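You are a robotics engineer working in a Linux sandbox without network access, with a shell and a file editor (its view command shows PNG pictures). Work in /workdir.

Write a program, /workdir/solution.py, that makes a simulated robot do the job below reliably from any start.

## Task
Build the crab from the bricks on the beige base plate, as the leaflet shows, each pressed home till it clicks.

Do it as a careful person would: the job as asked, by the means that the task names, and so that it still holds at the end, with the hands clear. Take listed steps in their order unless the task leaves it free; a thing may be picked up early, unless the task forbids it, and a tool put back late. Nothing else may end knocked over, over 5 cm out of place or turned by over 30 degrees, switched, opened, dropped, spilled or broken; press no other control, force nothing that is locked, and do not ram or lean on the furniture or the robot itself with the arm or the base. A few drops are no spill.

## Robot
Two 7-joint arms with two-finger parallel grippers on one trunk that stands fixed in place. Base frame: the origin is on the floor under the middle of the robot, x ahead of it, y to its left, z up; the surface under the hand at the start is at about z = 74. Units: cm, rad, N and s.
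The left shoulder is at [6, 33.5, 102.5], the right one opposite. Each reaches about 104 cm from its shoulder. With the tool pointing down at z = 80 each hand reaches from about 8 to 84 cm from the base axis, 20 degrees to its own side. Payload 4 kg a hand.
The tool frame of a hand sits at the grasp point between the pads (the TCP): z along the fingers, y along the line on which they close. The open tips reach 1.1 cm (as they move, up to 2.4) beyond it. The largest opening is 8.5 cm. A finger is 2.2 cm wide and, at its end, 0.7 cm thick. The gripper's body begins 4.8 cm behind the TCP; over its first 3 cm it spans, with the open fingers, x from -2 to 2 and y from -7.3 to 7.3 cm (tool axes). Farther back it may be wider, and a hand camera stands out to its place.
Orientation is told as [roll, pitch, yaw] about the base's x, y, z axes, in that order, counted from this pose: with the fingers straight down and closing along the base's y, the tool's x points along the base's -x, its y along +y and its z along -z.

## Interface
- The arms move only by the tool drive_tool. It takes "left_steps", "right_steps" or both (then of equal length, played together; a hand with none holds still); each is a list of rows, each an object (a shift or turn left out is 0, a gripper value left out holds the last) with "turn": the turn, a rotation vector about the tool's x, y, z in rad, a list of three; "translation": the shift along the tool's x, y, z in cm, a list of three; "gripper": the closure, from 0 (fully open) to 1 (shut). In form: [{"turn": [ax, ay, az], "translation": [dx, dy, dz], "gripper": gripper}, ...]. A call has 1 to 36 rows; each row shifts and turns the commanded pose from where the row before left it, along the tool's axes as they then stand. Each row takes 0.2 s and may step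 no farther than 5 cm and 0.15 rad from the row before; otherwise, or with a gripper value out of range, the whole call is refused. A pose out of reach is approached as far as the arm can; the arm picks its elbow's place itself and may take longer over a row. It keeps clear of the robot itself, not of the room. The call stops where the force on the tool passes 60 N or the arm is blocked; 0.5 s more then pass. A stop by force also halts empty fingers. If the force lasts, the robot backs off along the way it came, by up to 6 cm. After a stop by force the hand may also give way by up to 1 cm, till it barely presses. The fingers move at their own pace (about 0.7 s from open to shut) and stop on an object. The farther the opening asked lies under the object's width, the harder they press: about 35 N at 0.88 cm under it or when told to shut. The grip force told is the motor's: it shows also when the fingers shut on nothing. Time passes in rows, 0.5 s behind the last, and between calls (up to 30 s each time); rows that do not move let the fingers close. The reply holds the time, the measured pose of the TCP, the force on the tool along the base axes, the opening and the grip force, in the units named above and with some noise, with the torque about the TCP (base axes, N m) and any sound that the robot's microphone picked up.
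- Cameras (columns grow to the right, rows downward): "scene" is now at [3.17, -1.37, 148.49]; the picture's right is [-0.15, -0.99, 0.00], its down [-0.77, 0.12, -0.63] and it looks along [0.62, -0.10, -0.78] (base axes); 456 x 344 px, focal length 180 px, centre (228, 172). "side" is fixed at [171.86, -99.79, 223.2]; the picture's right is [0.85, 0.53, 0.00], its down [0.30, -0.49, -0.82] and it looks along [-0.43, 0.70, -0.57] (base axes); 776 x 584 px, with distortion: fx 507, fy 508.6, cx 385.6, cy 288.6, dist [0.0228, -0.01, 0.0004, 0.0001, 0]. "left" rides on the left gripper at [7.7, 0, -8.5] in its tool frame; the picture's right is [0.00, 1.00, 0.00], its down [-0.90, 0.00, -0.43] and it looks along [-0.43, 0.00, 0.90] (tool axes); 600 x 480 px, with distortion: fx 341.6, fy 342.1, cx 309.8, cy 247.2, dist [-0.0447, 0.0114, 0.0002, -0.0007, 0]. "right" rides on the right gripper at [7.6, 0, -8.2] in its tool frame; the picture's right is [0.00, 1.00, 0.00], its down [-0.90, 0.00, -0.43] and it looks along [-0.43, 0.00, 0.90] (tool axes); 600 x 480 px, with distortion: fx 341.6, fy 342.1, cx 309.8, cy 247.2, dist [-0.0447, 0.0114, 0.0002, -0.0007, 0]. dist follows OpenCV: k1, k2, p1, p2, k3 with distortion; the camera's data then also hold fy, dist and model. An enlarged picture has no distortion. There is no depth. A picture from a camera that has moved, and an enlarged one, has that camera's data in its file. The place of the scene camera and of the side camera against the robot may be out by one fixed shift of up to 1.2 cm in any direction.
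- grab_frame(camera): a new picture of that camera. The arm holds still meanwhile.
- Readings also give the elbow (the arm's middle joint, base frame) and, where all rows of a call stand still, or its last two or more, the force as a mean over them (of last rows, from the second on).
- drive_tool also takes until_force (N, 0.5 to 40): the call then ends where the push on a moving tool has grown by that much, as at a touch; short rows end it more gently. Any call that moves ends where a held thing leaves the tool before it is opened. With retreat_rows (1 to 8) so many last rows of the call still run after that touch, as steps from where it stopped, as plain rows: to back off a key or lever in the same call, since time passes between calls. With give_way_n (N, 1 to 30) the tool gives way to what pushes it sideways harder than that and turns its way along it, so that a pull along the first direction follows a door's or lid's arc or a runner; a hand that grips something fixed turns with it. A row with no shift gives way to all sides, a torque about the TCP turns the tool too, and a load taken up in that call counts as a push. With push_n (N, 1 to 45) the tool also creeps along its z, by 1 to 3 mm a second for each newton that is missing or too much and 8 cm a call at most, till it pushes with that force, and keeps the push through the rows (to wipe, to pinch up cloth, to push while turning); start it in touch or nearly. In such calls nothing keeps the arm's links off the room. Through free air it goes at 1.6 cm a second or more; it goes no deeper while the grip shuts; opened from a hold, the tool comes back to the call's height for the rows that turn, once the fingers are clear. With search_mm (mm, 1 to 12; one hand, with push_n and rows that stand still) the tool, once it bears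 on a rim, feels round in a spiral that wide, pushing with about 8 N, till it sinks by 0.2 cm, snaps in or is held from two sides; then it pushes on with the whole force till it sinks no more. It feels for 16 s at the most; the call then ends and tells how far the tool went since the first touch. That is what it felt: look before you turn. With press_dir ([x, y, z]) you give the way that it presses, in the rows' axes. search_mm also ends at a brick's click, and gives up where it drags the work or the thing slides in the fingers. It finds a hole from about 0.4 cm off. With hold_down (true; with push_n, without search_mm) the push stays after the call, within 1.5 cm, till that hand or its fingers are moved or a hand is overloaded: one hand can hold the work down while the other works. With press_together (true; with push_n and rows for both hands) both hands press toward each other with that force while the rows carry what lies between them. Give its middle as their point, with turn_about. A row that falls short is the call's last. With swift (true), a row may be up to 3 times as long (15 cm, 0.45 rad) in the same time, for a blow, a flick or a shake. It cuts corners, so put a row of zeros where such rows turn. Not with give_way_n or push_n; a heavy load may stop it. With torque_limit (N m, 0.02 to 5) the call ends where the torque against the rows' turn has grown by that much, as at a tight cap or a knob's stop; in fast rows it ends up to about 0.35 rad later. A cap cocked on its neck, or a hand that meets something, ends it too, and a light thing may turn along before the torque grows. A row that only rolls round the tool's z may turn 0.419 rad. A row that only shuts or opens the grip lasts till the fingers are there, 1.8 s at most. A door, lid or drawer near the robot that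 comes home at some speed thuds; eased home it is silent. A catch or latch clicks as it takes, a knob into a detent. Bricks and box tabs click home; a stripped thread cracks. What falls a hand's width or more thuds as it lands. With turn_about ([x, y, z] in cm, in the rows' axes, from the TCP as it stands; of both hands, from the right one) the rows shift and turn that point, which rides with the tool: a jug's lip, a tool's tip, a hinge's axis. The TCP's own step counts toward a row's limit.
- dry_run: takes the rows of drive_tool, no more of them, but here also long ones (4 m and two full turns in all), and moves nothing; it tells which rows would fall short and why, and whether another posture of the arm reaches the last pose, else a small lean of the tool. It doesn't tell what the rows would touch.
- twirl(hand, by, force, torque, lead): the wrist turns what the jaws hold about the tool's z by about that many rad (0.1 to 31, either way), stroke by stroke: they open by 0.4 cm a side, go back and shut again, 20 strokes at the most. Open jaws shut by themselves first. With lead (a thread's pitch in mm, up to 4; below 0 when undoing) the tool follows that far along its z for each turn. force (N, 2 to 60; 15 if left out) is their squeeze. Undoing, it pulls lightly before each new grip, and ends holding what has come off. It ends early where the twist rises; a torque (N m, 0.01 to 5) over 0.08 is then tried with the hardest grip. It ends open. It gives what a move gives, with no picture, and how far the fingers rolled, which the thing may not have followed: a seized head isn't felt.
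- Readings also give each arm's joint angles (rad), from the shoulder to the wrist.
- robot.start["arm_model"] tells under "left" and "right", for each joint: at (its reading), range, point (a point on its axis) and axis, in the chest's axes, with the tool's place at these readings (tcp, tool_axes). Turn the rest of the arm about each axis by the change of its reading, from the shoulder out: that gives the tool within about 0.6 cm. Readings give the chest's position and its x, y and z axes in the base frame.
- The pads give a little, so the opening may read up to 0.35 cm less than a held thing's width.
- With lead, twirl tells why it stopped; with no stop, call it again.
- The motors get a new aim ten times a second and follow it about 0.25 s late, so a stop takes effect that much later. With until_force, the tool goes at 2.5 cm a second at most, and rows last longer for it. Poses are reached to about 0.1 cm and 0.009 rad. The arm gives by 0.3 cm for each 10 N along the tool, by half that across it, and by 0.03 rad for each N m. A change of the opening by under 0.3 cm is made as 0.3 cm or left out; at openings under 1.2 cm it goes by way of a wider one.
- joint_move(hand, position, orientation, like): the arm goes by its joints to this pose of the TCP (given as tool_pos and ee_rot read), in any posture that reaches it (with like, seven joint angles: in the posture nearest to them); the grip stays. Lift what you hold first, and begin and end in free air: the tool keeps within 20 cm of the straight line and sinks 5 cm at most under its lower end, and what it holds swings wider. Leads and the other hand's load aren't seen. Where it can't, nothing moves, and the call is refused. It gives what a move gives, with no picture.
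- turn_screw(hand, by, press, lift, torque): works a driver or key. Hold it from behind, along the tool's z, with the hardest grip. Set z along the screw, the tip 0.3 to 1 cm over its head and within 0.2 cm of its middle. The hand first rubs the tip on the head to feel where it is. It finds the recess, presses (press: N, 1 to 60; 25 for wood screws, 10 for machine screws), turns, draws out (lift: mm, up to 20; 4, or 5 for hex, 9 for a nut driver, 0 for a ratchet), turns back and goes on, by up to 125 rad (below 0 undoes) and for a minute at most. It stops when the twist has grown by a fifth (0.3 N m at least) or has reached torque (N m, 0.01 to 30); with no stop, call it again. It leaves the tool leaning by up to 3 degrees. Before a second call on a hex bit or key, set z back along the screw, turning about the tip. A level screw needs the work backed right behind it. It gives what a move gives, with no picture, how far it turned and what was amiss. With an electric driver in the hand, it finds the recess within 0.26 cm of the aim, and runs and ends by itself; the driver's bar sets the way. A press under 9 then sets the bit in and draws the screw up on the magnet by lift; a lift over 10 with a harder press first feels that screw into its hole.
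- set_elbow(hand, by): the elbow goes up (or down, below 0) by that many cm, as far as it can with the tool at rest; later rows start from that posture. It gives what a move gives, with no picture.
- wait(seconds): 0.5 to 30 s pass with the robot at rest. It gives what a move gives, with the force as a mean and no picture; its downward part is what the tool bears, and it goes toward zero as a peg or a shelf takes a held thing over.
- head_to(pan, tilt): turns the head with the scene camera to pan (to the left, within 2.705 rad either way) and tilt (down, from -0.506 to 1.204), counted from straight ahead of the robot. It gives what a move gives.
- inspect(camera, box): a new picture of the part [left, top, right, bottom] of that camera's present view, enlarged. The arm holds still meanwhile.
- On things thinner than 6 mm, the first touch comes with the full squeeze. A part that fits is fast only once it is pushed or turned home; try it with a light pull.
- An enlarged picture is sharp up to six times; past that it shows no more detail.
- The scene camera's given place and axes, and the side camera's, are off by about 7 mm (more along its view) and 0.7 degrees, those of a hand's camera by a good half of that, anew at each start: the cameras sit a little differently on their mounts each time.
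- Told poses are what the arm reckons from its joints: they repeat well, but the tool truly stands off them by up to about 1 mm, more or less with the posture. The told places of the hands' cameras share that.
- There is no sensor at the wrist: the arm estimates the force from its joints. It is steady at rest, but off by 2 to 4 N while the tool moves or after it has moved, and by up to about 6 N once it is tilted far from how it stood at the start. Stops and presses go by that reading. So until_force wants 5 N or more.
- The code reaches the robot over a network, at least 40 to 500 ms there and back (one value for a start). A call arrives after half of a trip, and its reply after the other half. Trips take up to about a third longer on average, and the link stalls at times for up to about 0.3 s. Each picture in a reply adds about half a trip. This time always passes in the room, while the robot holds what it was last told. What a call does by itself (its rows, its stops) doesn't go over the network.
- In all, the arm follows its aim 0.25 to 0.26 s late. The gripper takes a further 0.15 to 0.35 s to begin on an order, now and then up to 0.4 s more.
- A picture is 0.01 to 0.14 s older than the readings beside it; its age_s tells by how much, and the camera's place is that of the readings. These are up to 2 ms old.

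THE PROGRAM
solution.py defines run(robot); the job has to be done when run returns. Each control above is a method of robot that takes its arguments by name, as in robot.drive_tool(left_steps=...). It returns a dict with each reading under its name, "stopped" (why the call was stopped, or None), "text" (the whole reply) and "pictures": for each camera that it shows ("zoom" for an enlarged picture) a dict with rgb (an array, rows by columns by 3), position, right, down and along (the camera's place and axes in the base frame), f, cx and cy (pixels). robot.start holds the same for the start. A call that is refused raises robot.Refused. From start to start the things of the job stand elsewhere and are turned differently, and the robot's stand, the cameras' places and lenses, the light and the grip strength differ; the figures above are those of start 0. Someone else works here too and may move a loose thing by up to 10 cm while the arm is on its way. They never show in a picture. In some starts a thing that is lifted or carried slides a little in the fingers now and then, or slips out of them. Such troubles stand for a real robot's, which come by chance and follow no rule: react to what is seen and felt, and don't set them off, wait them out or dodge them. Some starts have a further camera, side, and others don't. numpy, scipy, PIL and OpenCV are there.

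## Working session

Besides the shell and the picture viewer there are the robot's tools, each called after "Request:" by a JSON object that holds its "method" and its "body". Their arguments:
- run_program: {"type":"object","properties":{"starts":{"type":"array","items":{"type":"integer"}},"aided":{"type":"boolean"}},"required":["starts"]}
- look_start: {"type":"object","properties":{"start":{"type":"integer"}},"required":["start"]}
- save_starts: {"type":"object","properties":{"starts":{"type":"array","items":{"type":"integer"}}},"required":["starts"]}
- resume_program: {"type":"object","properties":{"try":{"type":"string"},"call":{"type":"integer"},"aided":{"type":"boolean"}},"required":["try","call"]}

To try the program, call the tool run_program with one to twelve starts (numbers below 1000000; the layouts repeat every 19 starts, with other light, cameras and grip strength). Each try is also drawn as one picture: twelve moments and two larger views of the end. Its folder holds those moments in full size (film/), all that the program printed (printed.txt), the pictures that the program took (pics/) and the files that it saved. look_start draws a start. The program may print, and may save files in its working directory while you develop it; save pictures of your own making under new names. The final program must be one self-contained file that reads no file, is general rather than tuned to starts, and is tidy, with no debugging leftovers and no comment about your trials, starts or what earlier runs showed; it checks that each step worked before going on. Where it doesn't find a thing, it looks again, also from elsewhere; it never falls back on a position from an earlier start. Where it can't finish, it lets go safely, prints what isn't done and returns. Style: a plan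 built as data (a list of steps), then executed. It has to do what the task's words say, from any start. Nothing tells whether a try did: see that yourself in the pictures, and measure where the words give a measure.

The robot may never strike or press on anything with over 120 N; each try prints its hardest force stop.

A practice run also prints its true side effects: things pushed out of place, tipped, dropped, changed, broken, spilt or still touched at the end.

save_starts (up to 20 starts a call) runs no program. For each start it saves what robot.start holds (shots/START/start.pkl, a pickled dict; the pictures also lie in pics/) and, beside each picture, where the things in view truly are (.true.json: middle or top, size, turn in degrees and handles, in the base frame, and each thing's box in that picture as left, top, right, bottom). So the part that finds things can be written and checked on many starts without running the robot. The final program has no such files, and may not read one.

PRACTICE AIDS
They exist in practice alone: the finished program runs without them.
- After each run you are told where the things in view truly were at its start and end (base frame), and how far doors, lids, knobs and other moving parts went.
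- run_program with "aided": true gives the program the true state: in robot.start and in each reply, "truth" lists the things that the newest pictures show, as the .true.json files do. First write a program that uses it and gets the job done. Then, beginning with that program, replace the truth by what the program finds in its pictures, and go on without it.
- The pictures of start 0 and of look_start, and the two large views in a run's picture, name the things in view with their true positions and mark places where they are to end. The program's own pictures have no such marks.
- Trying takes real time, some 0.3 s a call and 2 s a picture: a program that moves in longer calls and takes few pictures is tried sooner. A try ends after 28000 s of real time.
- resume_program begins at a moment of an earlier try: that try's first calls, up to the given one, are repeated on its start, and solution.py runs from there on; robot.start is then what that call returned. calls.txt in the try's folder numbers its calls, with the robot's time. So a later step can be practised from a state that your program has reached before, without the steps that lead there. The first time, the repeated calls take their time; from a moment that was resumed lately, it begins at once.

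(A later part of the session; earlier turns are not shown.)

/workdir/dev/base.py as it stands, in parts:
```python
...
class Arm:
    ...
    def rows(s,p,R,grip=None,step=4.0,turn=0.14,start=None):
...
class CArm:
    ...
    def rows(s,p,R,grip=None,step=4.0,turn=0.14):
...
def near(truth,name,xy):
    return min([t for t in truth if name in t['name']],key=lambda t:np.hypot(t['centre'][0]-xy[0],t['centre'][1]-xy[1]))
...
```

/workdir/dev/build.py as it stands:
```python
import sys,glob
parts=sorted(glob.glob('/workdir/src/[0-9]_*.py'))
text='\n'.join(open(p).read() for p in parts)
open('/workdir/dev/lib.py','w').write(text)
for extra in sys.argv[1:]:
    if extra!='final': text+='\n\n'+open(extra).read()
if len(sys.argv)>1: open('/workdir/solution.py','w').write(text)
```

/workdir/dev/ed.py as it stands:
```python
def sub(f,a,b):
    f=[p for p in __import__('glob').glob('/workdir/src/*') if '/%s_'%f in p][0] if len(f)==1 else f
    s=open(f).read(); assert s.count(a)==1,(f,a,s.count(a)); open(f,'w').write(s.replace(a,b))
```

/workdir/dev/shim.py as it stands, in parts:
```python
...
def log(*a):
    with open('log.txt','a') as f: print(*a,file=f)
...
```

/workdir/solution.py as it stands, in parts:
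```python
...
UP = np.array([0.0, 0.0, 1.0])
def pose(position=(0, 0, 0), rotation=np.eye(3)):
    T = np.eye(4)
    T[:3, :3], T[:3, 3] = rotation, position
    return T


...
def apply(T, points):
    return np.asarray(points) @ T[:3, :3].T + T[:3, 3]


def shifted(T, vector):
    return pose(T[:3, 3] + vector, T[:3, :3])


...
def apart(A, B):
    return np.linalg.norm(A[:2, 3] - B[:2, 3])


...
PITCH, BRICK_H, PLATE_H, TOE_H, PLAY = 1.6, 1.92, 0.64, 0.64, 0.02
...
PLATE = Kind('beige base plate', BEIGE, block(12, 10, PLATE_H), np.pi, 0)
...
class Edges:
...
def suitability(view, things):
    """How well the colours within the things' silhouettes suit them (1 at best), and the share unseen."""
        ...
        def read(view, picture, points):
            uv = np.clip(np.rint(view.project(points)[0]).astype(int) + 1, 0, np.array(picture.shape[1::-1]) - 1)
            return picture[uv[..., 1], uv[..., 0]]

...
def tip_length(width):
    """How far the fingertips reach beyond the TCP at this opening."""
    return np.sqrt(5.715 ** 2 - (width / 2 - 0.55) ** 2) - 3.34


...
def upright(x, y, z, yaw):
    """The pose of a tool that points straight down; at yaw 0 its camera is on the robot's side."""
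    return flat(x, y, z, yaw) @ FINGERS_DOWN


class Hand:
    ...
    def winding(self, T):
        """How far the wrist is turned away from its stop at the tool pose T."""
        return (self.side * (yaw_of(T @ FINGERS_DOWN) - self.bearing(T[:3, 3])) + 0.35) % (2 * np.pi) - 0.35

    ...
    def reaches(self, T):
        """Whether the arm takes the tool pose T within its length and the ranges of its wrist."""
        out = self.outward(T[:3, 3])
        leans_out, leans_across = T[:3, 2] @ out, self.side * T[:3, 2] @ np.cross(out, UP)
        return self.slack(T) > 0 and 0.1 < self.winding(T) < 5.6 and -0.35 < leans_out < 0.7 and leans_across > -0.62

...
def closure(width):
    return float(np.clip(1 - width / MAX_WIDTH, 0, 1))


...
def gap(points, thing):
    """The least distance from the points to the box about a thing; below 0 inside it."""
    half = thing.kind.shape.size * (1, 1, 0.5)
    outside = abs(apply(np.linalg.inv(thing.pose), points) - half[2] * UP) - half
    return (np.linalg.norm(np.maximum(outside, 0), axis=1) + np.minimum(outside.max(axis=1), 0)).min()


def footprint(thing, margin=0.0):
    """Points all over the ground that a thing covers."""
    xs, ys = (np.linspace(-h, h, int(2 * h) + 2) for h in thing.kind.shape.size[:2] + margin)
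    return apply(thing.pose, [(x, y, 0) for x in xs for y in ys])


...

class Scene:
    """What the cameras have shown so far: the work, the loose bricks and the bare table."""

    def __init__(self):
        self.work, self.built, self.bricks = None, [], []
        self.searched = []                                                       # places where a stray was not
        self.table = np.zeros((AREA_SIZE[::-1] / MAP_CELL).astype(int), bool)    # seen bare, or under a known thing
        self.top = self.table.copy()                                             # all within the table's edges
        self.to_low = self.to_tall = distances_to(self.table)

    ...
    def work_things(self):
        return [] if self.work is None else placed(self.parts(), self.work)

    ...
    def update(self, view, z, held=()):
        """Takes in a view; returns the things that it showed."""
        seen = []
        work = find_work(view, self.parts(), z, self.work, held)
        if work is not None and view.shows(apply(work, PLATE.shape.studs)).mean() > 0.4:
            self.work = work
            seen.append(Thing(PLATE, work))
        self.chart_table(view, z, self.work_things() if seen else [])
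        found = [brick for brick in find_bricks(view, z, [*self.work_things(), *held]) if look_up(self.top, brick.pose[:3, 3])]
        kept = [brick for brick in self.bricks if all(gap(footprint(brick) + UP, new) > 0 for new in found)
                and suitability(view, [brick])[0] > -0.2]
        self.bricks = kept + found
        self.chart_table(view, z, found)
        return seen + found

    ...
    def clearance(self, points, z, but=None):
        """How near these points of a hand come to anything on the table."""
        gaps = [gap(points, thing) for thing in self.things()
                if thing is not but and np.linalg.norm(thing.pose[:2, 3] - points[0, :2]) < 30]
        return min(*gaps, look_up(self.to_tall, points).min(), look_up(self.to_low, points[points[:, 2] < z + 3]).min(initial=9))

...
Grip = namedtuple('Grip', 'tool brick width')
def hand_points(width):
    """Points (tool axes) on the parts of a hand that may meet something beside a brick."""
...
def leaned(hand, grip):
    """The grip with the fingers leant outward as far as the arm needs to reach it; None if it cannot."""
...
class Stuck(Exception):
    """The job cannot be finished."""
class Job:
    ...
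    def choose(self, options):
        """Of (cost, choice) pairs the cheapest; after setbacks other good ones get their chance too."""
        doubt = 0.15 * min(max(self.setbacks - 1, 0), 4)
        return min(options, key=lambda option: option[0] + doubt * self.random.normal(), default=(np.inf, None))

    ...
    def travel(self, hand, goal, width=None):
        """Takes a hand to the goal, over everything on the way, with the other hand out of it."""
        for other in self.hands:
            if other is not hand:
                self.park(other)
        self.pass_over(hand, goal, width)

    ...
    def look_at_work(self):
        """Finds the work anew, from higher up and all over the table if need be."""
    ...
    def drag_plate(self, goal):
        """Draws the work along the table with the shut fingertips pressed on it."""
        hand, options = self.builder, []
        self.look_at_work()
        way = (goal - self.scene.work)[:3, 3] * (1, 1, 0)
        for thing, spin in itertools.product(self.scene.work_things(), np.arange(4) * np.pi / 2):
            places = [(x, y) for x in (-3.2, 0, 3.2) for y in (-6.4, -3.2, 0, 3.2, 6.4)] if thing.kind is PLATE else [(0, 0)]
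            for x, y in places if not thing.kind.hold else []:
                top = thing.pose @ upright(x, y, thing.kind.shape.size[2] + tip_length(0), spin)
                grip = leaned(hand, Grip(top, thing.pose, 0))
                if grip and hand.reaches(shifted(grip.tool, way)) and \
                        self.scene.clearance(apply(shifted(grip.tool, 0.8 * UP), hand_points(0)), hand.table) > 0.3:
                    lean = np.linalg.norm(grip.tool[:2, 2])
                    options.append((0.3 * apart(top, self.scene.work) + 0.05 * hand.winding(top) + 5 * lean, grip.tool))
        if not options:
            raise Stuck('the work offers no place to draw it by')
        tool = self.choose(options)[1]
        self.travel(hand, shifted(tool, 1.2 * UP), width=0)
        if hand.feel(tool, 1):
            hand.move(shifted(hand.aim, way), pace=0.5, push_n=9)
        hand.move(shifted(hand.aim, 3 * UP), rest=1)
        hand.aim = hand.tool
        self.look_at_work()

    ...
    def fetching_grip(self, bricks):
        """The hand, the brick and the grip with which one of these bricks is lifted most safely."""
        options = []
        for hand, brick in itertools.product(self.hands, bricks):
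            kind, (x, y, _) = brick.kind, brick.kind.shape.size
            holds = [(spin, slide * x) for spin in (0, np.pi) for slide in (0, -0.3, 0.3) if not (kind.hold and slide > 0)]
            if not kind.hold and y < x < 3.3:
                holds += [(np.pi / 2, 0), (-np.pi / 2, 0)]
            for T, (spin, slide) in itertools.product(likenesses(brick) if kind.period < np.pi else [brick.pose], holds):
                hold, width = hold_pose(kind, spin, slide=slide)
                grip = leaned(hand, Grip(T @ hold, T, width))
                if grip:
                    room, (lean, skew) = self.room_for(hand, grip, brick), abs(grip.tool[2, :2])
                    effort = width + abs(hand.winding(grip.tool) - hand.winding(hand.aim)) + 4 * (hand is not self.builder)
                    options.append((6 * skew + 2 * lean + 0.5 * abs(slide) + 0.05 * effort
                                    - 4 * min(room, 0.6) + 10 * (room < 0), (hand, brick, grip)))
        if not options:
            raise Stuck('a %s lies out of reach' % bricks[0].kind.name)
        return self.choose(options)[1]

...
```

```bash
cd /workdir; for r in runs/021_start[3-7] runs/022_start*; do echo $r; awk '/^> drag_plate/{p=1;n=0} p&&(/saw/||/^    \./){print substr($0,1,120); if(/saw/)n++; if(n==2){p=0}}' $r/log.txt | sed -n '/saw/,$p' | grep -v "w 8.5\|w 8.4" | tail -7 ; done 2>&1 | cut -c1-125 | head -80
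```

```text
runs/021_start3
  saw #41 1 of 19 plate (71.33 -13.52 74.07 y-111.8 t0.1)
    .42 100 r 5 [71.42, -13.61, 78.69] [-0.004, 0.004, -0.387] F [0.2, 2.4, -0.7] w 0.0 20.2 
    .43 102 r 8 [71.35, -13.5, 77.44] [-0.001, -0.005, -0.378] F [-1.1, 2.1, 0.3] w 0.0 20.5 the force on the tool chang
    .44 107 r 20 [61.66, -12.15, 77.45] [0.007, -0.01, -0.379] F [4.6, 0.9, 7.5] w 0.0 17.7 
    .45 108 r 2 [61.43, -12.29, 79.78] [-0.004, -0.004, -0.379] F [0.5, 2.2, -0.9] w 0.0 20.6 
  saw #47 2 of 19 plate (61.52 -12.46 74.03 y-130.8 t0.2)
runs/021_start4
  saw #41 1 of 20 plate (68.23 -11.77 73.96 y-117.4 t0.2)
    .42 113 r 5 [68.25, -11.78, 78.57] [0.0, -0.007, -0.478] F [-1.5, 0.8, 1.6] w 0.0 16.9 
    .43 115 r 7 [68.31, -11.74, 77.43] [0.0, -0.007, -0.478] F [-1.5, 0.5, 2.6] w 0.0 17.5 the force on the tool change
    .44 119 r 15 [61.41, -12.6, 77.43] [0.007, -0.012, -0.478] F [1.7, 1.1, 9.8] w 0.0 10.8 
    .45 120 r 2 [61.16, -12.66, 79.73] [0.0, -0.009, -0.48] F [-0.5, 0.5, -0.4] w 0.0 17.1 
  saw #47 1 of 20 plate (61.40 -12.41 73.94 y-101.6 t0.3)
runs/021_start5
  saw #41 2 of 21 plate (72.72 -10.30 74.07 y-121.0 t0.2)
    .42 102 r 6 [72.69, -10.16, 78.66] [0.003, 0.002, -0.541] F [-0.1, 0.7, 2.5] w 0.0 33.8 
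    .43 104 r 7 [72.7, -10.3, 77.43] [0.003, 0.002, -0.539] F [-1.3, 0.1, 3.3] w 0.0 34.1 the force on the tool change
    .44 110 r 25 [60.93, -10.37, 77.45] [0.011, -0.005, -0.541] F [2.9, 1.1, 8.8] w 0.0 31.9 
    .45 111 r 2 [60.66, -10.42, 79.91] [0.004, -0.002, -0.541] F [-0.1, 1.8, -0.1] w 0.0 33.5 
  saw #47 1 of 21 plate (60.98 -10.45 73.99 y-113.3 t0.4)
runs/021_start6
  saw #41 1 of 20 plate (65.70 -10.84 73.95 y-88.3 t0.1)
    .42 98 r 5 [65.77, -10.77, 78.71] [0.002, -0.003, 0.028] F [-1.9, -1.4, 0.0] w 0.0 14.8 
    .43 100 r 8 [65.72, -10.88, 77.36] [0.002, -0.003, 0.028] F [0.5, -0.7, 2.8] w 0.0 14.3 the force on the tool change
    .44 102 r 11 [60.74, -9.69, 77.36] [0.005, -0.009, 0.028] F [0.8, 0.4, 7.9] w 0.0 14.8 
    .45 103 r 2 [60.62, -9.81, 79.72] [0.002, -0.004, 0.028] F [-0.9, -1.3, -0.4] w 0.0 15.0 
  saw #47 1 of 20 plate (60.71 -9.66 73.96 y-83.6 t0.0)
runs/021_start7
  saw #41 1 of 19 plate (73.13 -12.74 73.87 y-80.2 t0.5)
    .42 98 r 5 [73.17, -12.78, 78.48] [0.005, 0.007, 0.173] F [-1.9, 1.5, 0.5] w 0.0 21.4 
    .43 100 r 7 [73.09, -12.75, 77.42] [0.005, 0.007, 0.173] F [-2.6, 0.6, 2.0] w 0.0 21.6 the force on the tool change
    .44 105 r 23 [62.09, -12.54, 77.41] [0.005, 0.0, 0.171] F [2.4, 0.1, 6.0] w 0.0 21.3 
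    .45 106 r 2 [61.87, -12.71, 79.9] [0.007, 0.0, 0.171] F [-3.3, 0.8, -1.7] w 0.0 21.1 
  saw #47 1 of 19 plate (62.24 -12.46 73.94 y-83.9 t0.4)
runs/022_start0
  saw #41 2 of 20 plate (73.18 -11.67 73.97 y-109.1 t0.1)
    .42 120 r 5 [73.14, -11.72, 78.66] [0.003, 0.0, -0.33] F [0.0, 0.0, 0.4] w 0.0 28.3 
    .43 122 r 8 [73.26, -11.6, 77.37] [0.003, 0.0, -0.33] F [1.1, 0.0, 0.5] w 0.0 28.0 the force on the tool change
    .44 128 r 24 [61.5, -11.48, 77.39] [0.009, -0.005, -0.332] F [3.5, 1.9, 9.4] w 0.0 25.0 
    .45 129 r 2 [61.29, -11.55, 79.73] [0.0, -0.005, -0.331] F [0.9, -0.1, -0.5] w 0.0 28.1 
  saw #47 1 of 20 plate (61.19 -11.79 73.95 y-136.2 t0.2)
runs/022_start10
  saw #49 3 of 19 plate (70.15 -12.45 74.06 y-53.6 t0.1)
    .50 133 r 6 [70.08, -12.4, 78.67] [0.0, -0.004, -0.934] F [-1.2, 0.4, -1.0] w 0.0 27.8 
    .51 135 r 8 [70.17, -12.46, 77.44] [0.0, -0.004, -0.934] F [-0.9, 1.2, 0.2] w 0.0 28.2 the force on the tool change
    .52 139 r 17 [62.22, -12.3, 77.43] [0.01, -0.005, -0.936] F [0.0, 0.2, 8.3] w 0.0 26.9 
    .53 140 r 2 [61.92, -12.43, 79.74] [0.002, -0.004, -0.934] F [-2.4, 0.5, 0.3] w 0.0 28.4 
  saw #55 2 of 18 plate (61.84 -12.54 74.02 y-63.6 t0.1)
runs/022_start8
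  saw #41 1 of 19 plate (70.43 -8.69 74.14 y-118.7 t0.5)
    .42 120 r 6 [70.37, -8.66, 78.87] [0.01, -0.002, -0.501] F [-0.6, -0.2, 0.0] w 0.0 28.0 
    .43 122 r 8 [70.46, -8.68, 77.44] [0.01, -0.002, -0.501] F [0.1, -1.0, 1.3] w 0.0 28.3 the force on the tool change
    .44 126 r 21 [60.62, -9.42, 77.43] [0.021, -0.005, -0.501] F [1.0, 1.2, 9.4] w 0.0 24.8 
    .45 127 r 2 [60.34, -9.66, 79.75] [0.012, -0.005, -0.501] F [-1.1, -0.1, 0.4] w 0.0 28.2 
  saw #47 2 of 19 plate (60.53 -9.62 74.01 y-128.0 t0.7)
runs/022_start9
  saw #49 1 of 20 plate (68.51 -9.24 74.10 y-78.2 t0.3)
    .50 139 r 10 [68.51, -9.25, 78.65] [-0.002, -0.005, 0.204] F [-0.7, 1.5, 3.9] w 0.0 34.1 
    .51 141 r 7 [68.55, -9.23, 77.49] [-0.003, -0.005, 0.203] F [0.0, 1.9, 3.7] w 0.0 33.2 the force on the tool change
    .52 145 r 15 [61.78, -11.03, 77.5] [-0.002, -0.014, 0.202] F [0.8, 2.0, 9.2] w 0.0 31.7 
    .53 146 r 2 [61.55, -11.15, 79.93] [-0.001, -0.007, 0.204] F [-0.9, 0.5, 0.4] w 0.0 33.5 
  saw #55 1 of 20 plate (61.95 -11.32 74.06 y-92.1 t0.2)
```

```bash
cd /workdir; cp -r src dev/src_022
python - <<'E'
import sys; sys.path.insert(0,'dev')
from ed import sub
sub('4',"""        kept = [brick for brick in self.bricks if all(gap(footprint(brick) + UP, new) > 0 for new in found)
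                and suitability(view, [brick])[0] > -0.2]
""","""        kept = [brick for brick in self.bricks
                if all(gap(footprint(brick) + UP, new) > 0 for new in found) and not is_gone(view, brick)]
""")
sub('4',"""class Scene:
""","""def is_gone(view, brick):
    \"\"\"Whether a view shows most of a brick's place, and bare table there.\"\"\"
    suits, unseen = suitability(view, [brick])
    return suits < -0.2 and unseen < 0.6


class Scene:
""")
sub('6',"""                    options.append((6 * skew + 2 * lean + 0.5 * abs(slide) + 0.05 * effort
                                    - 4 * min(room, 0.6) + 10 * (room < 0), (hand, brick, grip)))
""","""                    askew = 6 * skew + 20 * max(skew - 0.15, 0) + 2 * lean + 0.5 * abs(slide)
                    options.append((askew + 0.05 * effort - 4 * min(room, 0.6) + 10 * (room < 0), (hand, brick, grip)))
""")
sub('6',"""        \"\"\"Draws the work along the table with the shut fingertips pressed on it.\"\"\"
        hand, options = self.builder, []
        self.look_at_work()
        way = (goal - self.scene.work)[:3, 3] * (1, 1, 0)
        for thing, spin in itertools.product(self.scene.work_things(), np.arange(4) * np.pi / 2):
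            places = [(x, y) for x in (-3.2, 0, 3.2) for y in (-6.4, -3.2, 0, 3.2, 6.4)] if thing.kind is PLATE else [(0, 0)]
            for x, y in places if not thing.kind.hold else []:
                top = thing.pose @ upright(x, y, thing.kind.shape.size[2] + tip_length(0), spin)
                grip = leaned(hand, Grip(top, thing.pose, 0))
                if grip and hand.reaches(shifted(grip.tool, way)) and \\
                        self.scene.clearance(apply(shifted(grip.tool, 0.8 * UP), hand_points(0)), hand.table) > 0.3:
                    lean = np.linalg.norm(grip.tool[:2, 2])
                    options.append((0.3 * apart(top, self.scene.work) + 0.05 * hand.winding(top) + 5 * lean, grip.tool))
        if not options:
            raise Stuck('the work offers no place to draw it by')
        tool = self.choose(options)[1]
        self.travel(hand, shifted(tool, 1.2 * UP), width=0)
""","""        \"\"\"Draws the work along the table with the fingertips pressed on it; set apart, they keep it from turning.\"\"\"
        hand, options = self.builder, []
        self.look_at_work()
        way = (goal - self.scene.work)[:3, 3] * (1, 1, 0)
        places = [(self.scene.work @ pose((x * PITCH, y * PITCH, 0)), PLATE, width)
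                  for x in (-2, 0, 2) for y in range(-3, 4) for width in (3 * PITCH - 0.7, 0)]
        places += [(T, kind, 0) for kind, T in self.scene.work_things()[1:] if not kind.hold]
        for (T, kind, width), spin in itertools.product(places, np.arange(4) * np.pi / 2):
            grip = leaned(hand, Grip(T @ upright(0, 0, kind.shape.size[2] + tip_length(width), spin), T, width))
            if grip and hand.reaches(shifted(grip.tool, way)):
                room = self.scene.clearance(apply(shifted(grip.tool, 0.8 * UP), hand_points(width)), hand.table)
                lean, skew = abs(grip.tool[2, :2])
                cost = 0.3 * apart(T, self.scene.work) + 0.05 * hand.winding(grip.tool) + 5 * lean + 20 * skew
                if room > 0.3:
                    options.append((cost - 0.5 * width, grip))
        if not options:
            raise Stuck('the work offers no place to draw it by')
        tool, _, width = self.choose(options)[1]
        self.travel(hand, shifted(tool, 1.2 * UP), width=width)
""")
E
cat > dev/_drop.py <<'E'
# ---- practice hook: lets go at random while a brick is carried
import random as _r
DROP_P=0.22; RNG=[None]; STATE=dict(where=None,last=-99,count=0)
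def _mark(cls,name):
    f=getattr(cls,name)
    def g(self,*a,**k):
        old=STATE['where']; STATE['where']=name
        try: return f(self,*a,**k)
        finally: STATE['where']=old
    setattr(cls,name,g)
for _n in ('pass_over','lower_to_seat','check_hold'): _mark(Job,_n)
_mark(Hand,'feel')
_drive=Hand.drive
def drive_(self,rows,**o):
    if RNG[0] is None: RNG[0]=_r.Random(int(abs(JOB.scene.work[0,3]*1000)) if JOB.scene.work is not None else None)
    R=RNG[0]
    if JOB.holder is self and STATE['where'] in('pass_over','lower_to_seat') and JOB.setbacks<1 and R.random()<DROP_P:
        k=R.randrange(1,max(2,len(rows)))
        if STATE['where']=='pass_over' and R.random()<.5: k=max(1,len(rows)-R.randrange(2,6))
        head=[dict(r) for r in rows[:k+4]]+[{'translation':[0,0,0]}]*2
        head=[dict(r) for r in head][:36]; k=min(k,len(head)-2)
        if not any(head[k].get('translation',[0])): head[k]['translation']=[0,0,-.02]
        head[k]['gripper']=closure(self.width+1.2)
        _drive(self,head); self.aim=self.tool
        _drive(self,[{'gripper':1.0}]); STATE['count']+=1
        log('!! DROP in',STATE['where'],'row',k,'of',len(rows),JOB.held.kind.name)
        return False
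    return _drive(self,rows,**o)
Hand.drive=drive_
_fs2=find_stray
def find_stray(views,kind,near,*a):
    r=_fs2(views,kind,near,*a)
    for t in SPY.truth or []:
        t=dict(t); m=t.get('middle')
        if m is not None and np.linalg.norm(np.array(m[:2])-near[:2])<14 and kind.name.split()[0] in t['name'] : log('  truth',{k:v for k,v in t.items() if k not in('box','size')})
    return r
E
python dev/build.py dev/shim.py dev/_drop.py; python -c "import ast;ast.parse(open('solution.py').read())"; head -c 600 shots/1/pics/*scene*.true.json 2>/dev/null || ls shots/1 shots/1/pics
```

```text
{"time_s": 0.0, "things": [{"name": "beige base plate", "centre": [66.4, -10.5, 74.5], "size": [19.2, 16.0, 1.1], "yaw": -64.0, "tilt": 0, "foot_top_z": [74.0, 75.1], "box": [184, 217, 209, 241]}, {"name": "white two-by-four brick", "centre": [70.9, 30.0, 75.2], "size": [6.4, 3.2, 2.3], "yaw": 71.0, "tilt": 0, "foot_top_z": [74.0, 76.3], "box": [224, 191, 232, 198]}, {"name": "white two-by-four brick", "centre": [71.6, 9.9, 75.2], "size": [6.4, 3.2, 2.3], "yaw": -94.0, "tilt": 0, "foot_top_z": [74.0, 76.3], "box": [213, 207, 220, 215]}, {"name": "red two-by-three sloped brick", "centre": [61.9
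```

```bash
cd /workdir; sed -i "s/t.get('middle')/t.get('centre')/; s/not in('box','size')/not in('box','size','name')/" dev/_drop.py; python dev/build.py dev/shim.py dev/_drop.py
```

```text
(no output)
```

Request:
{"method": "run_program", "body": {"starts": [11,12,13,14], "aided": true}}

```text
start 11: the program ran to its end; ended at 945 s after 366 calls; force stops 0; side effects: none; picture: runs/023_start11/film.png
truly, at the start (base frame, cm): beige base plate middle [73.7, -9.5, 74.5], turned -93.0 degrees; white two-by-four brick middle [71.2, 28.6, 75.2], turned 95.0 degrees; white two-by-four brick middle [71.9, 12.0, 75.2], turned -105.0 degrees; red two-by-three sloped brick middle [58.7, -50.9, 75.2], turned -114.0 degrees; red two-by-three sloped brick middle [79.0, 14.8, 75.2], turned -78.0 degrees; red two-by-three sloped brick middle [79.6, -28.0, 75.2], turned 111.0 degrees; red two-by-three sloped brick middle [64.8, -46.2, 75.2], turned -93.0 degrees; orange two-by-four brick middle [82.4, 6.6, 75.2], turned -54.0 degrees; orange two-by-four brick middle [52.7, -1.3, 75.2], turned 106.0 degrees; orange two-by-two sloped brick middle [59.2, -27.8, 75.2], turned 97.0 degrees; orange two-by-two sloped brick middle [73.1, 20.7, 75.2], turned -77.0 degrees; red two-by-six brick middle [71.3, -28.7, 75.2], turned -103.0 degrees; red two-by-six brick middle [65.0, -33.3, 75.2], turned -90.0 degrees; red two-by-six brick middle [64.7, 11.2, 75.2], turned -98.0 degrees; red two-by-four brick middle [85.5, 19.9, 75.2], turned 75.0 degrees; red two-by-four sloped brick middle [65.0, 24.3, 75.2], turned 15.0 degrees
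truly, at the end (base frame, cm): beige base plate middle [62.0, -12.1, 74.5], turned -43.0 degrees; white two-by-four brick middle [54.3, -59.5, 75.2], turned -46.0 degrees; white two-by-four brick middle [66.4, -7.4, 75.8], turned -43.0 degrees; red two-by-three sloped brick middle [58.7, -50.9, 75.2], turned -114.0 degrees; red two-by-three sloped brick middle [79.0, 14.8, 75.2], turned -78.0 degrees; red two-by-three sloped brick middle [79.6, -28.0, 75.2], turned 111.0 degrees; red two-by-three sloped brick middle [64.8, -46.2, 75.2], turned -93.0 degrees; orange two-by-four brick middle [82.4, 6.6, 75.2], turned -54.0 degrees; orange two-by-four brick middle [52.4, -26.7, 75.2], turned -1.0 degrees; orange two-by-two sloped brick middle [59.7, -29.4, 75.2], turned 105.0 degrees; orange two-by-two sloped brick middle [73.1, 20.7, 75.2], turned -77.0 degrees; red two-by-six brick middle [71.3, -28.7, 75.2], turned -103.0 degrees; red two-by-six brick middle [65.0, -33.3, 75.2], turned -90.0 degrees; red two-by-six brick middle [64.7, 11.2, 75.2], turned -98.0 degrees; red two-by-four brick middle [85.5, 19.9, 75.2], turned 75.0 degrees; red two-by-four sloped brick middle [65.0, 24.3, 75.2], turned 15.0 degrees
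trying again, as the orange 2x4 brick slipped out of the fingers
trying again, as the white 2x4 brick met something over its seat
trying again, as the base plate is not to be seen
trying again, as the white 2x4 brick slipped out of the fingers
trying again, as the white 2x4 brick slipped out of the fingers
trying again, as the base plate is not where it was seen
trying again, as the base plate is not to be seen
trying again, as the base plate is not to be seen
trying again, as the base plate is not to be seen
trying again, as the base plate is not to be seen
trying again, as the white 2x4 brick slipped out of the fingers
trying again, as the base plate is not where it was seen
trying again, as the base plate is not to be seen
giving up, as the same step failed 12 times
trying again, as the white 2x4 brick slipped out of the fingers
not done: the white 2x4 brick of step 2
not done: the red 2x3 sloped brick of step 3
not done: the red 2x3 sloped brick of step 3
not done: the red 2x3 sloped brick of step 4
not done: the red 2x3 sloped brick of step 4
not done: the orange 2x4 brick of step 5
not done: the orange 2x4 brick of step 5
not done: the orange 2x2 sloped brick of step 6
not done: the orange 2x2 sloped brick of step 6
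not done: the red 2x6 brick of step 7
not done: the red 2x6 brick of step 8
not done: the red 2x6 brick of step 8
not done: the red 2x4 brick of step 9
not done: the red 2x4 sloped brick of step 10
not done: the red 2x4 sloped brick of step 10
not done: the white 2x2 brick of step 11
not done: the white 2x2 brick of step 11
not done: the black round brick of step 12
not done: the black round brick of step 12

start 12: the program ran to its end; ended at 1981 s after 897 calls; force stops 0; side effects: none; picture: runs/023_start12/film.png
truly, at the start (base frame, cm): beige base plate middle [69.8, -8.3, 74.5], turned -105.0 degrees; white two-by-four brick middle [71.2, 25.7, 75.2], turned 83.0 degrees; white two-by-four brick middle [71.8, 10.2, 75.2], turned -92.0 degrees; red two-by-three sloped brick middle [54.8, -51.1, 75.2], turned -123.0 degrees; red two-by-three sloped brick middle [79.3, 19.7, 75.2], turned -97.0 degrees; red two-by-three sloped brick middle [78.9, -29.5, 75.2], turned 87.0 degrees; red two-by-three sloped brick middle [63.7, -48.4, 75.2], turned -105.0 degrees; orange two-by-four brick middle [81.3, 9.3, 75.2], turned -66.0 degrees; orange two-by-four brick middle [56.4, 8.8, 75.2], turned 95.0 degrees; orange two-by-two sloped brick middle [57.6, -24.3, 75.2], turned 98.0 degrees; orange two-by-two sloped brick middle [70.6, 16.8, 75.2], turned -86.0 degrees; red two-by-six brick middle [70.9, -33.8, 75.2], turned -96.0 degrees; red two-by-six brick middle [64.5, -34.1, 75.2], turned -86.0 degrees; red two-by-six brick middle [65.0, 16.5, 75.2], turned -99.0 degrees; red two-by-four brick middle [82.6, 28.6, 75.2], turned 76.0 degrees; red two-by-four sloped brick middle [63.0, 30.8, 75.2], turned 4.0 degrees
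truly, at the end (base frame, cm): beige base plate middle [58.1, -7.7, 74.5], turned -102.0 degrees; white two-by-four brick middle [64.3, -9.0, 75.8], turned 78.0 degrees; white two-by-four brick middle [58.1, -7.7, 75.8], turned -102.0 degrees; red two-by-three sloped brick middle [56.9, -13.2, 75.8], turned -102.0 degrees; red two-by-three sloped brick middle [63.2, -14.5, 75.8], turned -102.0 degrees; red two-by-three sloped brick middle [59.2, -2.2, 75.8], turned 78.0 degrees; red two-by-three sloped brick middle [65.5, -3.5, 75.8], turned 78.0 degrees; orange two-by-four brick middle [52.4, -11.4, 75.8], turned -12.0 degrees; orange two-by-four brick middle [54.3, -2.0, 75.8], turned 168.0 degrees; orange two-by-two sloped brick middle [52.8, -1.7, 77.7], turned 168.0 degrees; orange two-by-two sloped brick middle [50.8, -11.1, 77.7], turned 168.0 degrees; red two-by-six brick middle [61.8, -5.2, 77.7], turned -12.0 degrees; red two-by-six brick middle [61.2, -8.4, 77.7], turned -12.0 degrees; red two-by-six brick middle [60.5, -11.5, 77.7], turned 168.0 degrees; red two-by-four brick middle [62.7, -8.7, 79.6], turned 168.0 degrees; red two-by-four sloped brick middle [62.1, -11.8, 79.6], turned -102.0 degrees
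trying again, as the white 2x4 brick has slid in the fingers
trying again, as the white 2x4 brick has slid in the fingers
trying again, as the white 2x4 brick has slid in the fingers
trying again, as the red 2x3 sloped brick slipped out of the fingers
trying again, as the orange 2x4 brick slipped out of the fingers
trying again, as the orange 2x4 brick met something over its seat
trying again, as the orange 2x4 brick slipped out of the fingers
trying again, as the red 2x6 brick slipped out of the fingers
trying again, as the red 2x6 brick slipped out of the fingers
trying again, as the red 2x4 brick slipped out of the fingers
trying again, as the red 2x4 sloped brick slipped out of the fingers
trying again, as the white 2x2 brick slipped out of the fingers
trying again, as the fingers missed the white 2x2 brick
trying again, as the white 2x2 brick is not where it was seen
trying again, as the white 2x2 brick is not where it was seen
trying again, as a white 2x2 brick is missing
trying again, as a white 2x2 brick is missing
trying again, as the fingers met something beside the white 2x2 brick
trying again, as the fingers missed the white 2x2 brick
trying again, as the fingers met something beside the white 2x2 brick
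trying again, as the fingers met something beside the white 2x2 brick
trying again, as the fingers met something beside the white 2x2 brick
trying again, as the fingers missed the white 2x2 brick
giving up, as the same step failed 12 times
not done: the white 2x2 brick of step 11
not done: the black round brick of step 12
not done: the black round brick of step 12

start 13: the program ran to its end; ended at 1695 s after 702 calls; force stops 0; side effects: none; picture: runs/023_start13/film.png
truly, at the start (base frame, cm): beige base plate middle [68.7, -10.2, 74.5], turned -101.0 degrees; white two-by-four brick middle [71.1, 26.0, 75.2], turned 65.0 degrees; white two-by-four brick middle [71.7, 11.1, 75.2], turned -91.0 degrees; red two-by-three sloped brick middle [53.5, -43.0, 75.2], turned -77.0 degrees; red two-by-three sloped brick middle [78.2, 13.8, 75.2], turned -82.0 degrees; red two-by-three sloped brick middle [66.6, -30.1, 75.2], turned 79.0 degrees; red two-by-three sloped brick middle [64.5, -39.9, 75.2], turned -100.0 degrees; orange two-by-four brick middle [78.1, 6.1, 75.2], turned -104.0 degrees; orange two-by-four brick middle [54.0, 6.2, 75.2], turned 111.0 degrees; orange two-by-two sloped brick middle [60.7, -27.9, 75.2], turned 76.0 degrees; orange two-by-two sloped brick middle [61.2, 6.8, 75.2], turned -96.0 degrees; red two-by-six brick middle [72.2, -31.4, 75.2], turned -94.0 degrees; red two-by-six brick middle [54.7, -21.0, 75.2], turned -99.0 degrees; red two-by-six brick middle [66.3, 15.9, 75.2], turned -86.0 degrees; red two-by-four brick middle [86.4, 23.5, 75.2], turned 94.0 degrees; red two-by-four sloped brick middle [63.5, 25.7, 75.2], turned 3.0 degrees
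truly, at the end (base frame, cm): beige base plate middle [60.8, -8.8, 74.5], turned -107.0 degrees; white two-by-four brick middle [66.9, -10.7, 75.8], turned 72.0 degrees; white two-by-four brick middle [60.8, -8.8, 75.8], turned 73.0 degrees; red two-by-three sloped brick middle [65.2, -16.0, 75.8], turned -107.0 degrees; red two-by-three sloped brick middle [59.1, -14.1, 75.8], turned -107.0 degrees; red two-by-three sloped brick middle [68.6, -5.4, 75.8], turned 73.0 degrees; red two-by-three sloped brick middle [62.4, -3.4, 75.8], turned 73.0 degrees; orange two-by-four brick middle [54.7, -11.9, 75.8], turned 163.0 degrees; orange two-by-four brick middle [57.6, -2.8, 75.8], turned 163.0 degrees; orange two-by-two sloped brick middle [53.2, -11.4, 77.7], turned 163.0 degrees; orange two-by-two sloped brick middle [56.1, -2.3, 77.7], turned 163.0 degrees; red two-by-six brick middle [64.8, -6.7, 77.7], turned -17.0 degrees; red two-by-six brick middle [63.8, -9.7, 77.7], turned -17.0 degrees; red two-by-six brick middle [62.9, -12.8, 77.7], turned 162.0 degrees; red two-by-four brick middle [65.3, -10.2, 79.7], turned 162.0 degrees; red two-by-four sloped brick middle [64.4, -13.3, 79.7], turned -108.0 degrees
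trying again, as the red 2x6 brick slipped out of the fingers
trying again, as the red 2x3 sloped brick met something over its seat
trying again, as the red 2x3 sloped brick slipped out of the fingers
trying again, as the red 2x3 sloped brick slipped out of the fingers
trying again, as the orange 2x2 sloped brick met something over its seat
trying again, as the red 2x6 brick slipped out of the fingers
trying again, as the red 2x6 brick slipped out of the fingers
trying again, as the red 2x4 brick slipped out of the fingers
trying again, as the white 2x2 brick slipped out of the fingers
trying again, as the white 2x2 brick is not where it was seen
trying again, as the black round brick slipped out of the fingers

start 14: the program ran to its end; ended at 1505 s after 563 calls; force stops 0; side effects: toy crab on the floor; picture: runs/023_start14/film.png
truly, at the start (base frame, cm): beige base plate middle [70.7, -11.9, 74.5], turned -101.0 degrees; white two-by-four brick middle [71.2, 25.6, 75.2], turned 101.0 degrees; white two-by-four brick middle [71.5, 9.2, 75.2], turned -115.0 degrees; red two-by-three sloped brick middle [54.0, -41.1, 75.2], turned -71.0 degrees; red two-by-three sloped brick middle [80.0, 19.2, 75.2], turned -106.0 degrees; red two-by-three sloped brick middle [83.5, -27.7, 75.2], turned 106.0 degrees; red two-by-three sloped brick middle [61.5, -43.6, 75.2], turned -100.0 degrees; orange two-by-four brick middle [79.7, 7.2, 75.2], turned -77.0 degrees; orange two-by-four brick middle [59.2, 6.4, 75.2], turned 95.0 degrees; orange two-by-two sloped brick middle [59.0, -26.7, 75.2], turned 117.0 degrees; orange two-by-two sloped brick middle [74.2, 17.6, 75.2], turned -94.0 degrees; red two-by-six brick middle [71.0, -31.4,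 75.2], turned -81.0 degrees; red two-by-six brick middle [64.5, -34.4, 75.2], turned -93.0 degrees; red two-by-six brick middle [65.0, 10.8, 75.2], turned -96.0 degrees; red two-by-four brick middle [88.8, 17.9, 75.2], turned 93.0 degrees; red two-by-four sloped brick middle [62.5, 25.5, 75.2], turned -8.0 degrees
truly, at the end (base frame, cm): beige base plate middle [60.9, -11.9, 74.5], turned -105.0 degrees; white two-by-four brick middle [60.9, -11.9, 75.8], turned -104.0 degrees; white two-by-four brick middle [67.1, -13.5, 75.8], turned 75.0 degrees; red two-by-three sloped brick middle [68.5, -8.0, 75.8], turned 75.0 degrees; red two-by-three sloped brick middle [65.7, -18.9, 75.8], turned -104.0 degrees; red two-by-three sloped brick middle [59.5, -17.3, 75.8], turned -104.0 degrees; red two-by-three sloped brick middle [62.3, -6.4, 75.8], turned 75.0 degrees; orange two-by-four brick middle [39.4, -31.5, 1.2], turned -11.0 degrees; orange two-by-four brick middle [57.4, -6.0, 75.8], turned 165.0 degrees; orange two-by-two sloped brick middle [60.6, -27.1, 75.2], turned 127.0 degrees; orange two-by-two sloped brick middle [73.8, 17.5, 75.2], turned -94.0 degrees; red two-by-six brick middle [71.0, -31.4, 75.2], turned -81.0 degrees; red two-by-six brick middle [64.7, -34.5, 75.2], turned -90.0 degrees; red two-by-six brick middle [65.0, 10.8, 75.2], turned -96.0 degrees; red two-by-four brick middle [88.8, 17.9, 75.2], turned 93.0 degrees; red two-by-four sloped brick middle [62.5, 25.5, 75.2], turned -8.0 degrees
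trying again, as the white 2x4 brick slipped out of the fingers
trying again, as the red 2x3 sloped brick met something over its seat
trying again, as the red 2x3 sloped brick slipped out of the fingers
trying again, as the red 2x3 sloped brick slipped out of the fingers
trying again, as the red 2x3 sloped brick slipped out of the fingers
trying again, as the red 2x3 sloped brick slipped out of the fingers
trying again, as the orange 2x4 brick slipped out of the fingers
trying again, as the fingers missed the orange 2x4 brick
trying again, as the fingers missed the orange 2x4 brick
trying again, as a orange 2x4 brick is missing
trying again, as the fingers missed the orange 2x4 brick
trying again, as a orange 2x4 brick is missing
trying again, as a orange 2x4 brick is missing
trying again, as a orange 2x4 brick is missing
trying again, as a orange 2x4 brick is missing
trying again, as a orange 2x4 brick is missing
trying again, as the fingers missed the orange 2x4 brick
trying again, as a orange 2x4 brick is missing
giving up, as the same step failed 12 times
not done: the orange 2x4 brick of step 5
not done: the orange 2x2 sloped brick of step 6
not done: the orange 2x2 sloped brick of step 6
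not done: the red 2x6 brick of step 7
not done: the red 2x6 brick of step 8
not done: the red 2x6 brick of step 8
not done: the red 2x4 brick of step 9
not done: the red 2x4 sloped brick of step 10
not done: the red 2x4 sloped brick of step 10
not done: the white 2x2 brick of step 11
not done: the white 2x2 brick of step 11
not done: the black round brick of step 12
not done: the black round brick of step 12
```

```bash
cd /workdir
dev/R runs/023_start* | cut -c1-700
```

```text
runs/023_start11 t 945 grip 30.2 Fmax 24 ['end #366 1322s real, cpu 272']
  clicks 10 presses 00 rings 10
   0 #46 DROP in pass_over row 7 of 17 orange 2x4; #47 the orange 2x4 slipped out of the fingers
   1 #116 DROP in lower_to_seat row 5 of 6 white 2x4; #116 the white 2x4 met something over its seat; thud#119; #132 the base plate is not to be seen; thud#139; left#139; #140 the white 2x4 slipped out of the fingers; left#180; #181 the white 2x4 slipped out of the fingers; #236 the base plate is not where it was seen; #253 the base plate is not to be seen; #271 the base plate is not to be seen; #289 the base plate is not to be seen; #307 the base plate is not to be seen; thud#316; left#316; #317 the white 2x4 slipped out of the fingers; #343 the base plate is not where it was seen; #360 the base p
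runs/023_start12 t 1981 grip 19.7 Fmax 43 ['end #897 2656s real, cpu 382']
  clicks 111111111111111110 presses 110000110001111100 rings 111111111111111110
   0 #63 the white 2x4 has slid in the fingers
   1 #114 the white 2x4 has slid in the fingers; #126 the white 2x4 has slid in the fingers
   4 #220 DROP in pass_over row 5 of 9 red 2x3 sloped; #221 the red 2x3 sloped slipped out of the fingers
   6 #282 DROP in pass_over row 2 of 12 orange 2x4; #283 the orange 2x4 slipped out of the fingers; #301 the orange 2x4 met something over its seat
   7 #348 DROP in pass_over row 7 of 9 orange 2x4; #349 the orange 2x4 slipped out of the fingers
   11 #459 DROP in pass_over row 7 of 14 red 2x6; #460 the red 2x6 slipped out of the fingers
   12 #522 DROP in pass_over row 2 of 9 red 2x6; #523 the red 2x6 slipped out of the fingers
   13 #589 DROP in pass_over row 2 of 12 red 2x4; #590 the red 2x4 slipped out of the fingers
   15 #670 DROP in pass_over row 10 of 15 red 2x4 sloped; #671 the red 2x4 sloped slipped out of the fingers
   17 #737 DROP in pass_over row 3 of 7 white 2x2; #738 the white 2x2 slipped out of the fingers; #750 the fingers missed the white 2x2; #771 the white 2x2 is not where it was seen; #789 the white 2x2 is not where it was seen; #804 a white 2x2 is missing; #824 a white 2x2 is missing; #837 the fingers met something beside the white 2x2; #849 the fingers missed the white 2x2; #860 the fingers met something beside the white 2x2; #871 the fingers met something beside the white 2x2; #883 the fingers met something beside the white 2x2; #896 the fingers missed the white 2x2; #896 giving up, as the same ste
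runs/023_start13 t 1695 grip 39.5 Fmax 26 ['end #702 2305s real, cpu 277']
  clicks 11111111111111111111 presses 00000000000110000000 rings 11111111111111111111
   0 #46 DROP in pass_over row 2 of 6 red 2x6; #47 the red 2x6 slipped out of the fingers
   3 #151 DROP in lower_to_seat row 2 of 6 red 2x3 sloped; #151 the red 2x3 sloped met something over its seat
   4 #180 DROP in pass_over row 8 of 9 red 2x3 sloped; #181 the red 2x3 sloped slipped out of the fingers
   5 #220 DROP in pass_over row 15 of 17 red 2x3 sloped; #221 the red 2x3 sloped slipped out of the fingers
   9 #315 DROP in lower_to_seat row 1 of 2 orange 2x2 sloped; #315 the orange 2x2 sloped met something over its seat
   11 #364 DROP in pass_over row 6 of 13 red 2x6; #365 the red 2x6 slipped out of the fingers
   12 #415 DROP in pass_over row 8 of 11 red 2x6; #416 the red 2x6 slipped out of the fingers
   13 #459 DROP in pass_over row 1 of 14 red 2x4; #460 the red 2x4 slipped out of the fingers
   16 #545 DROP in pass_over row 1 of 9 white 2x2; #546 the white 2x2 slipped out of the fingers; #583 the white 2x2 is not where it was seen
   18 #635 DROP in pass_over row 7 of 9 black round; #636 the black round slipped out of the fingers
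runs/023_start14 t 1505 grip 33.9 Fmax 25 ['end #563 1954s real, cpu 481']
  clicks 11111110 presses 00000000 rings 11111110
   0 #79 DROP in pass_over row 10 of 17 white 2x4; #80 the white 2x4 slipped out of the fingers
   2 #149 DROP in lower_to_seat row 5 of 6 red 2x3 sloped; #149 the red 2x3 sloped met something over its seat; left#152; #153 the red 2x3 sloped slipped out of the fingers
   4 left#228; #229 the red 2x3 sloped slipped out of the fingers
   5 #276 DROP in pass_over row 6 of 10 red 2x3 sloped; #277 the red 2x3 sloped slipped out of the fingers; left#303; #304 the red 2x3 sloped slipped out of the fingers
   7 thud#375; #375 DROP in pass_over row 4 of 9 orange 2x4; #376 the orange 2x4 slipped out of the fingers; #389 the fingers missed the orange 2x4; #401 the fingers missed the orange 2x4; #419 a orange 2x4 is missing; #433 the fingers missed the orange 2x4; #451 a orange 2x4 is missing; #471 a orange 2x4 is missing; #491 a orange 2x4 is missing; #510 a orange 2x4 is missing; #529 a orange 2x4 is missing; #543 the fingers missed the orange 2x4; #561 a orange 2x4 is missing; #561 giving up, as the same step failed 12 times; #563 not done: the orange 2x4 of step 5; #563 not done: the orange 2x2 slope
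```

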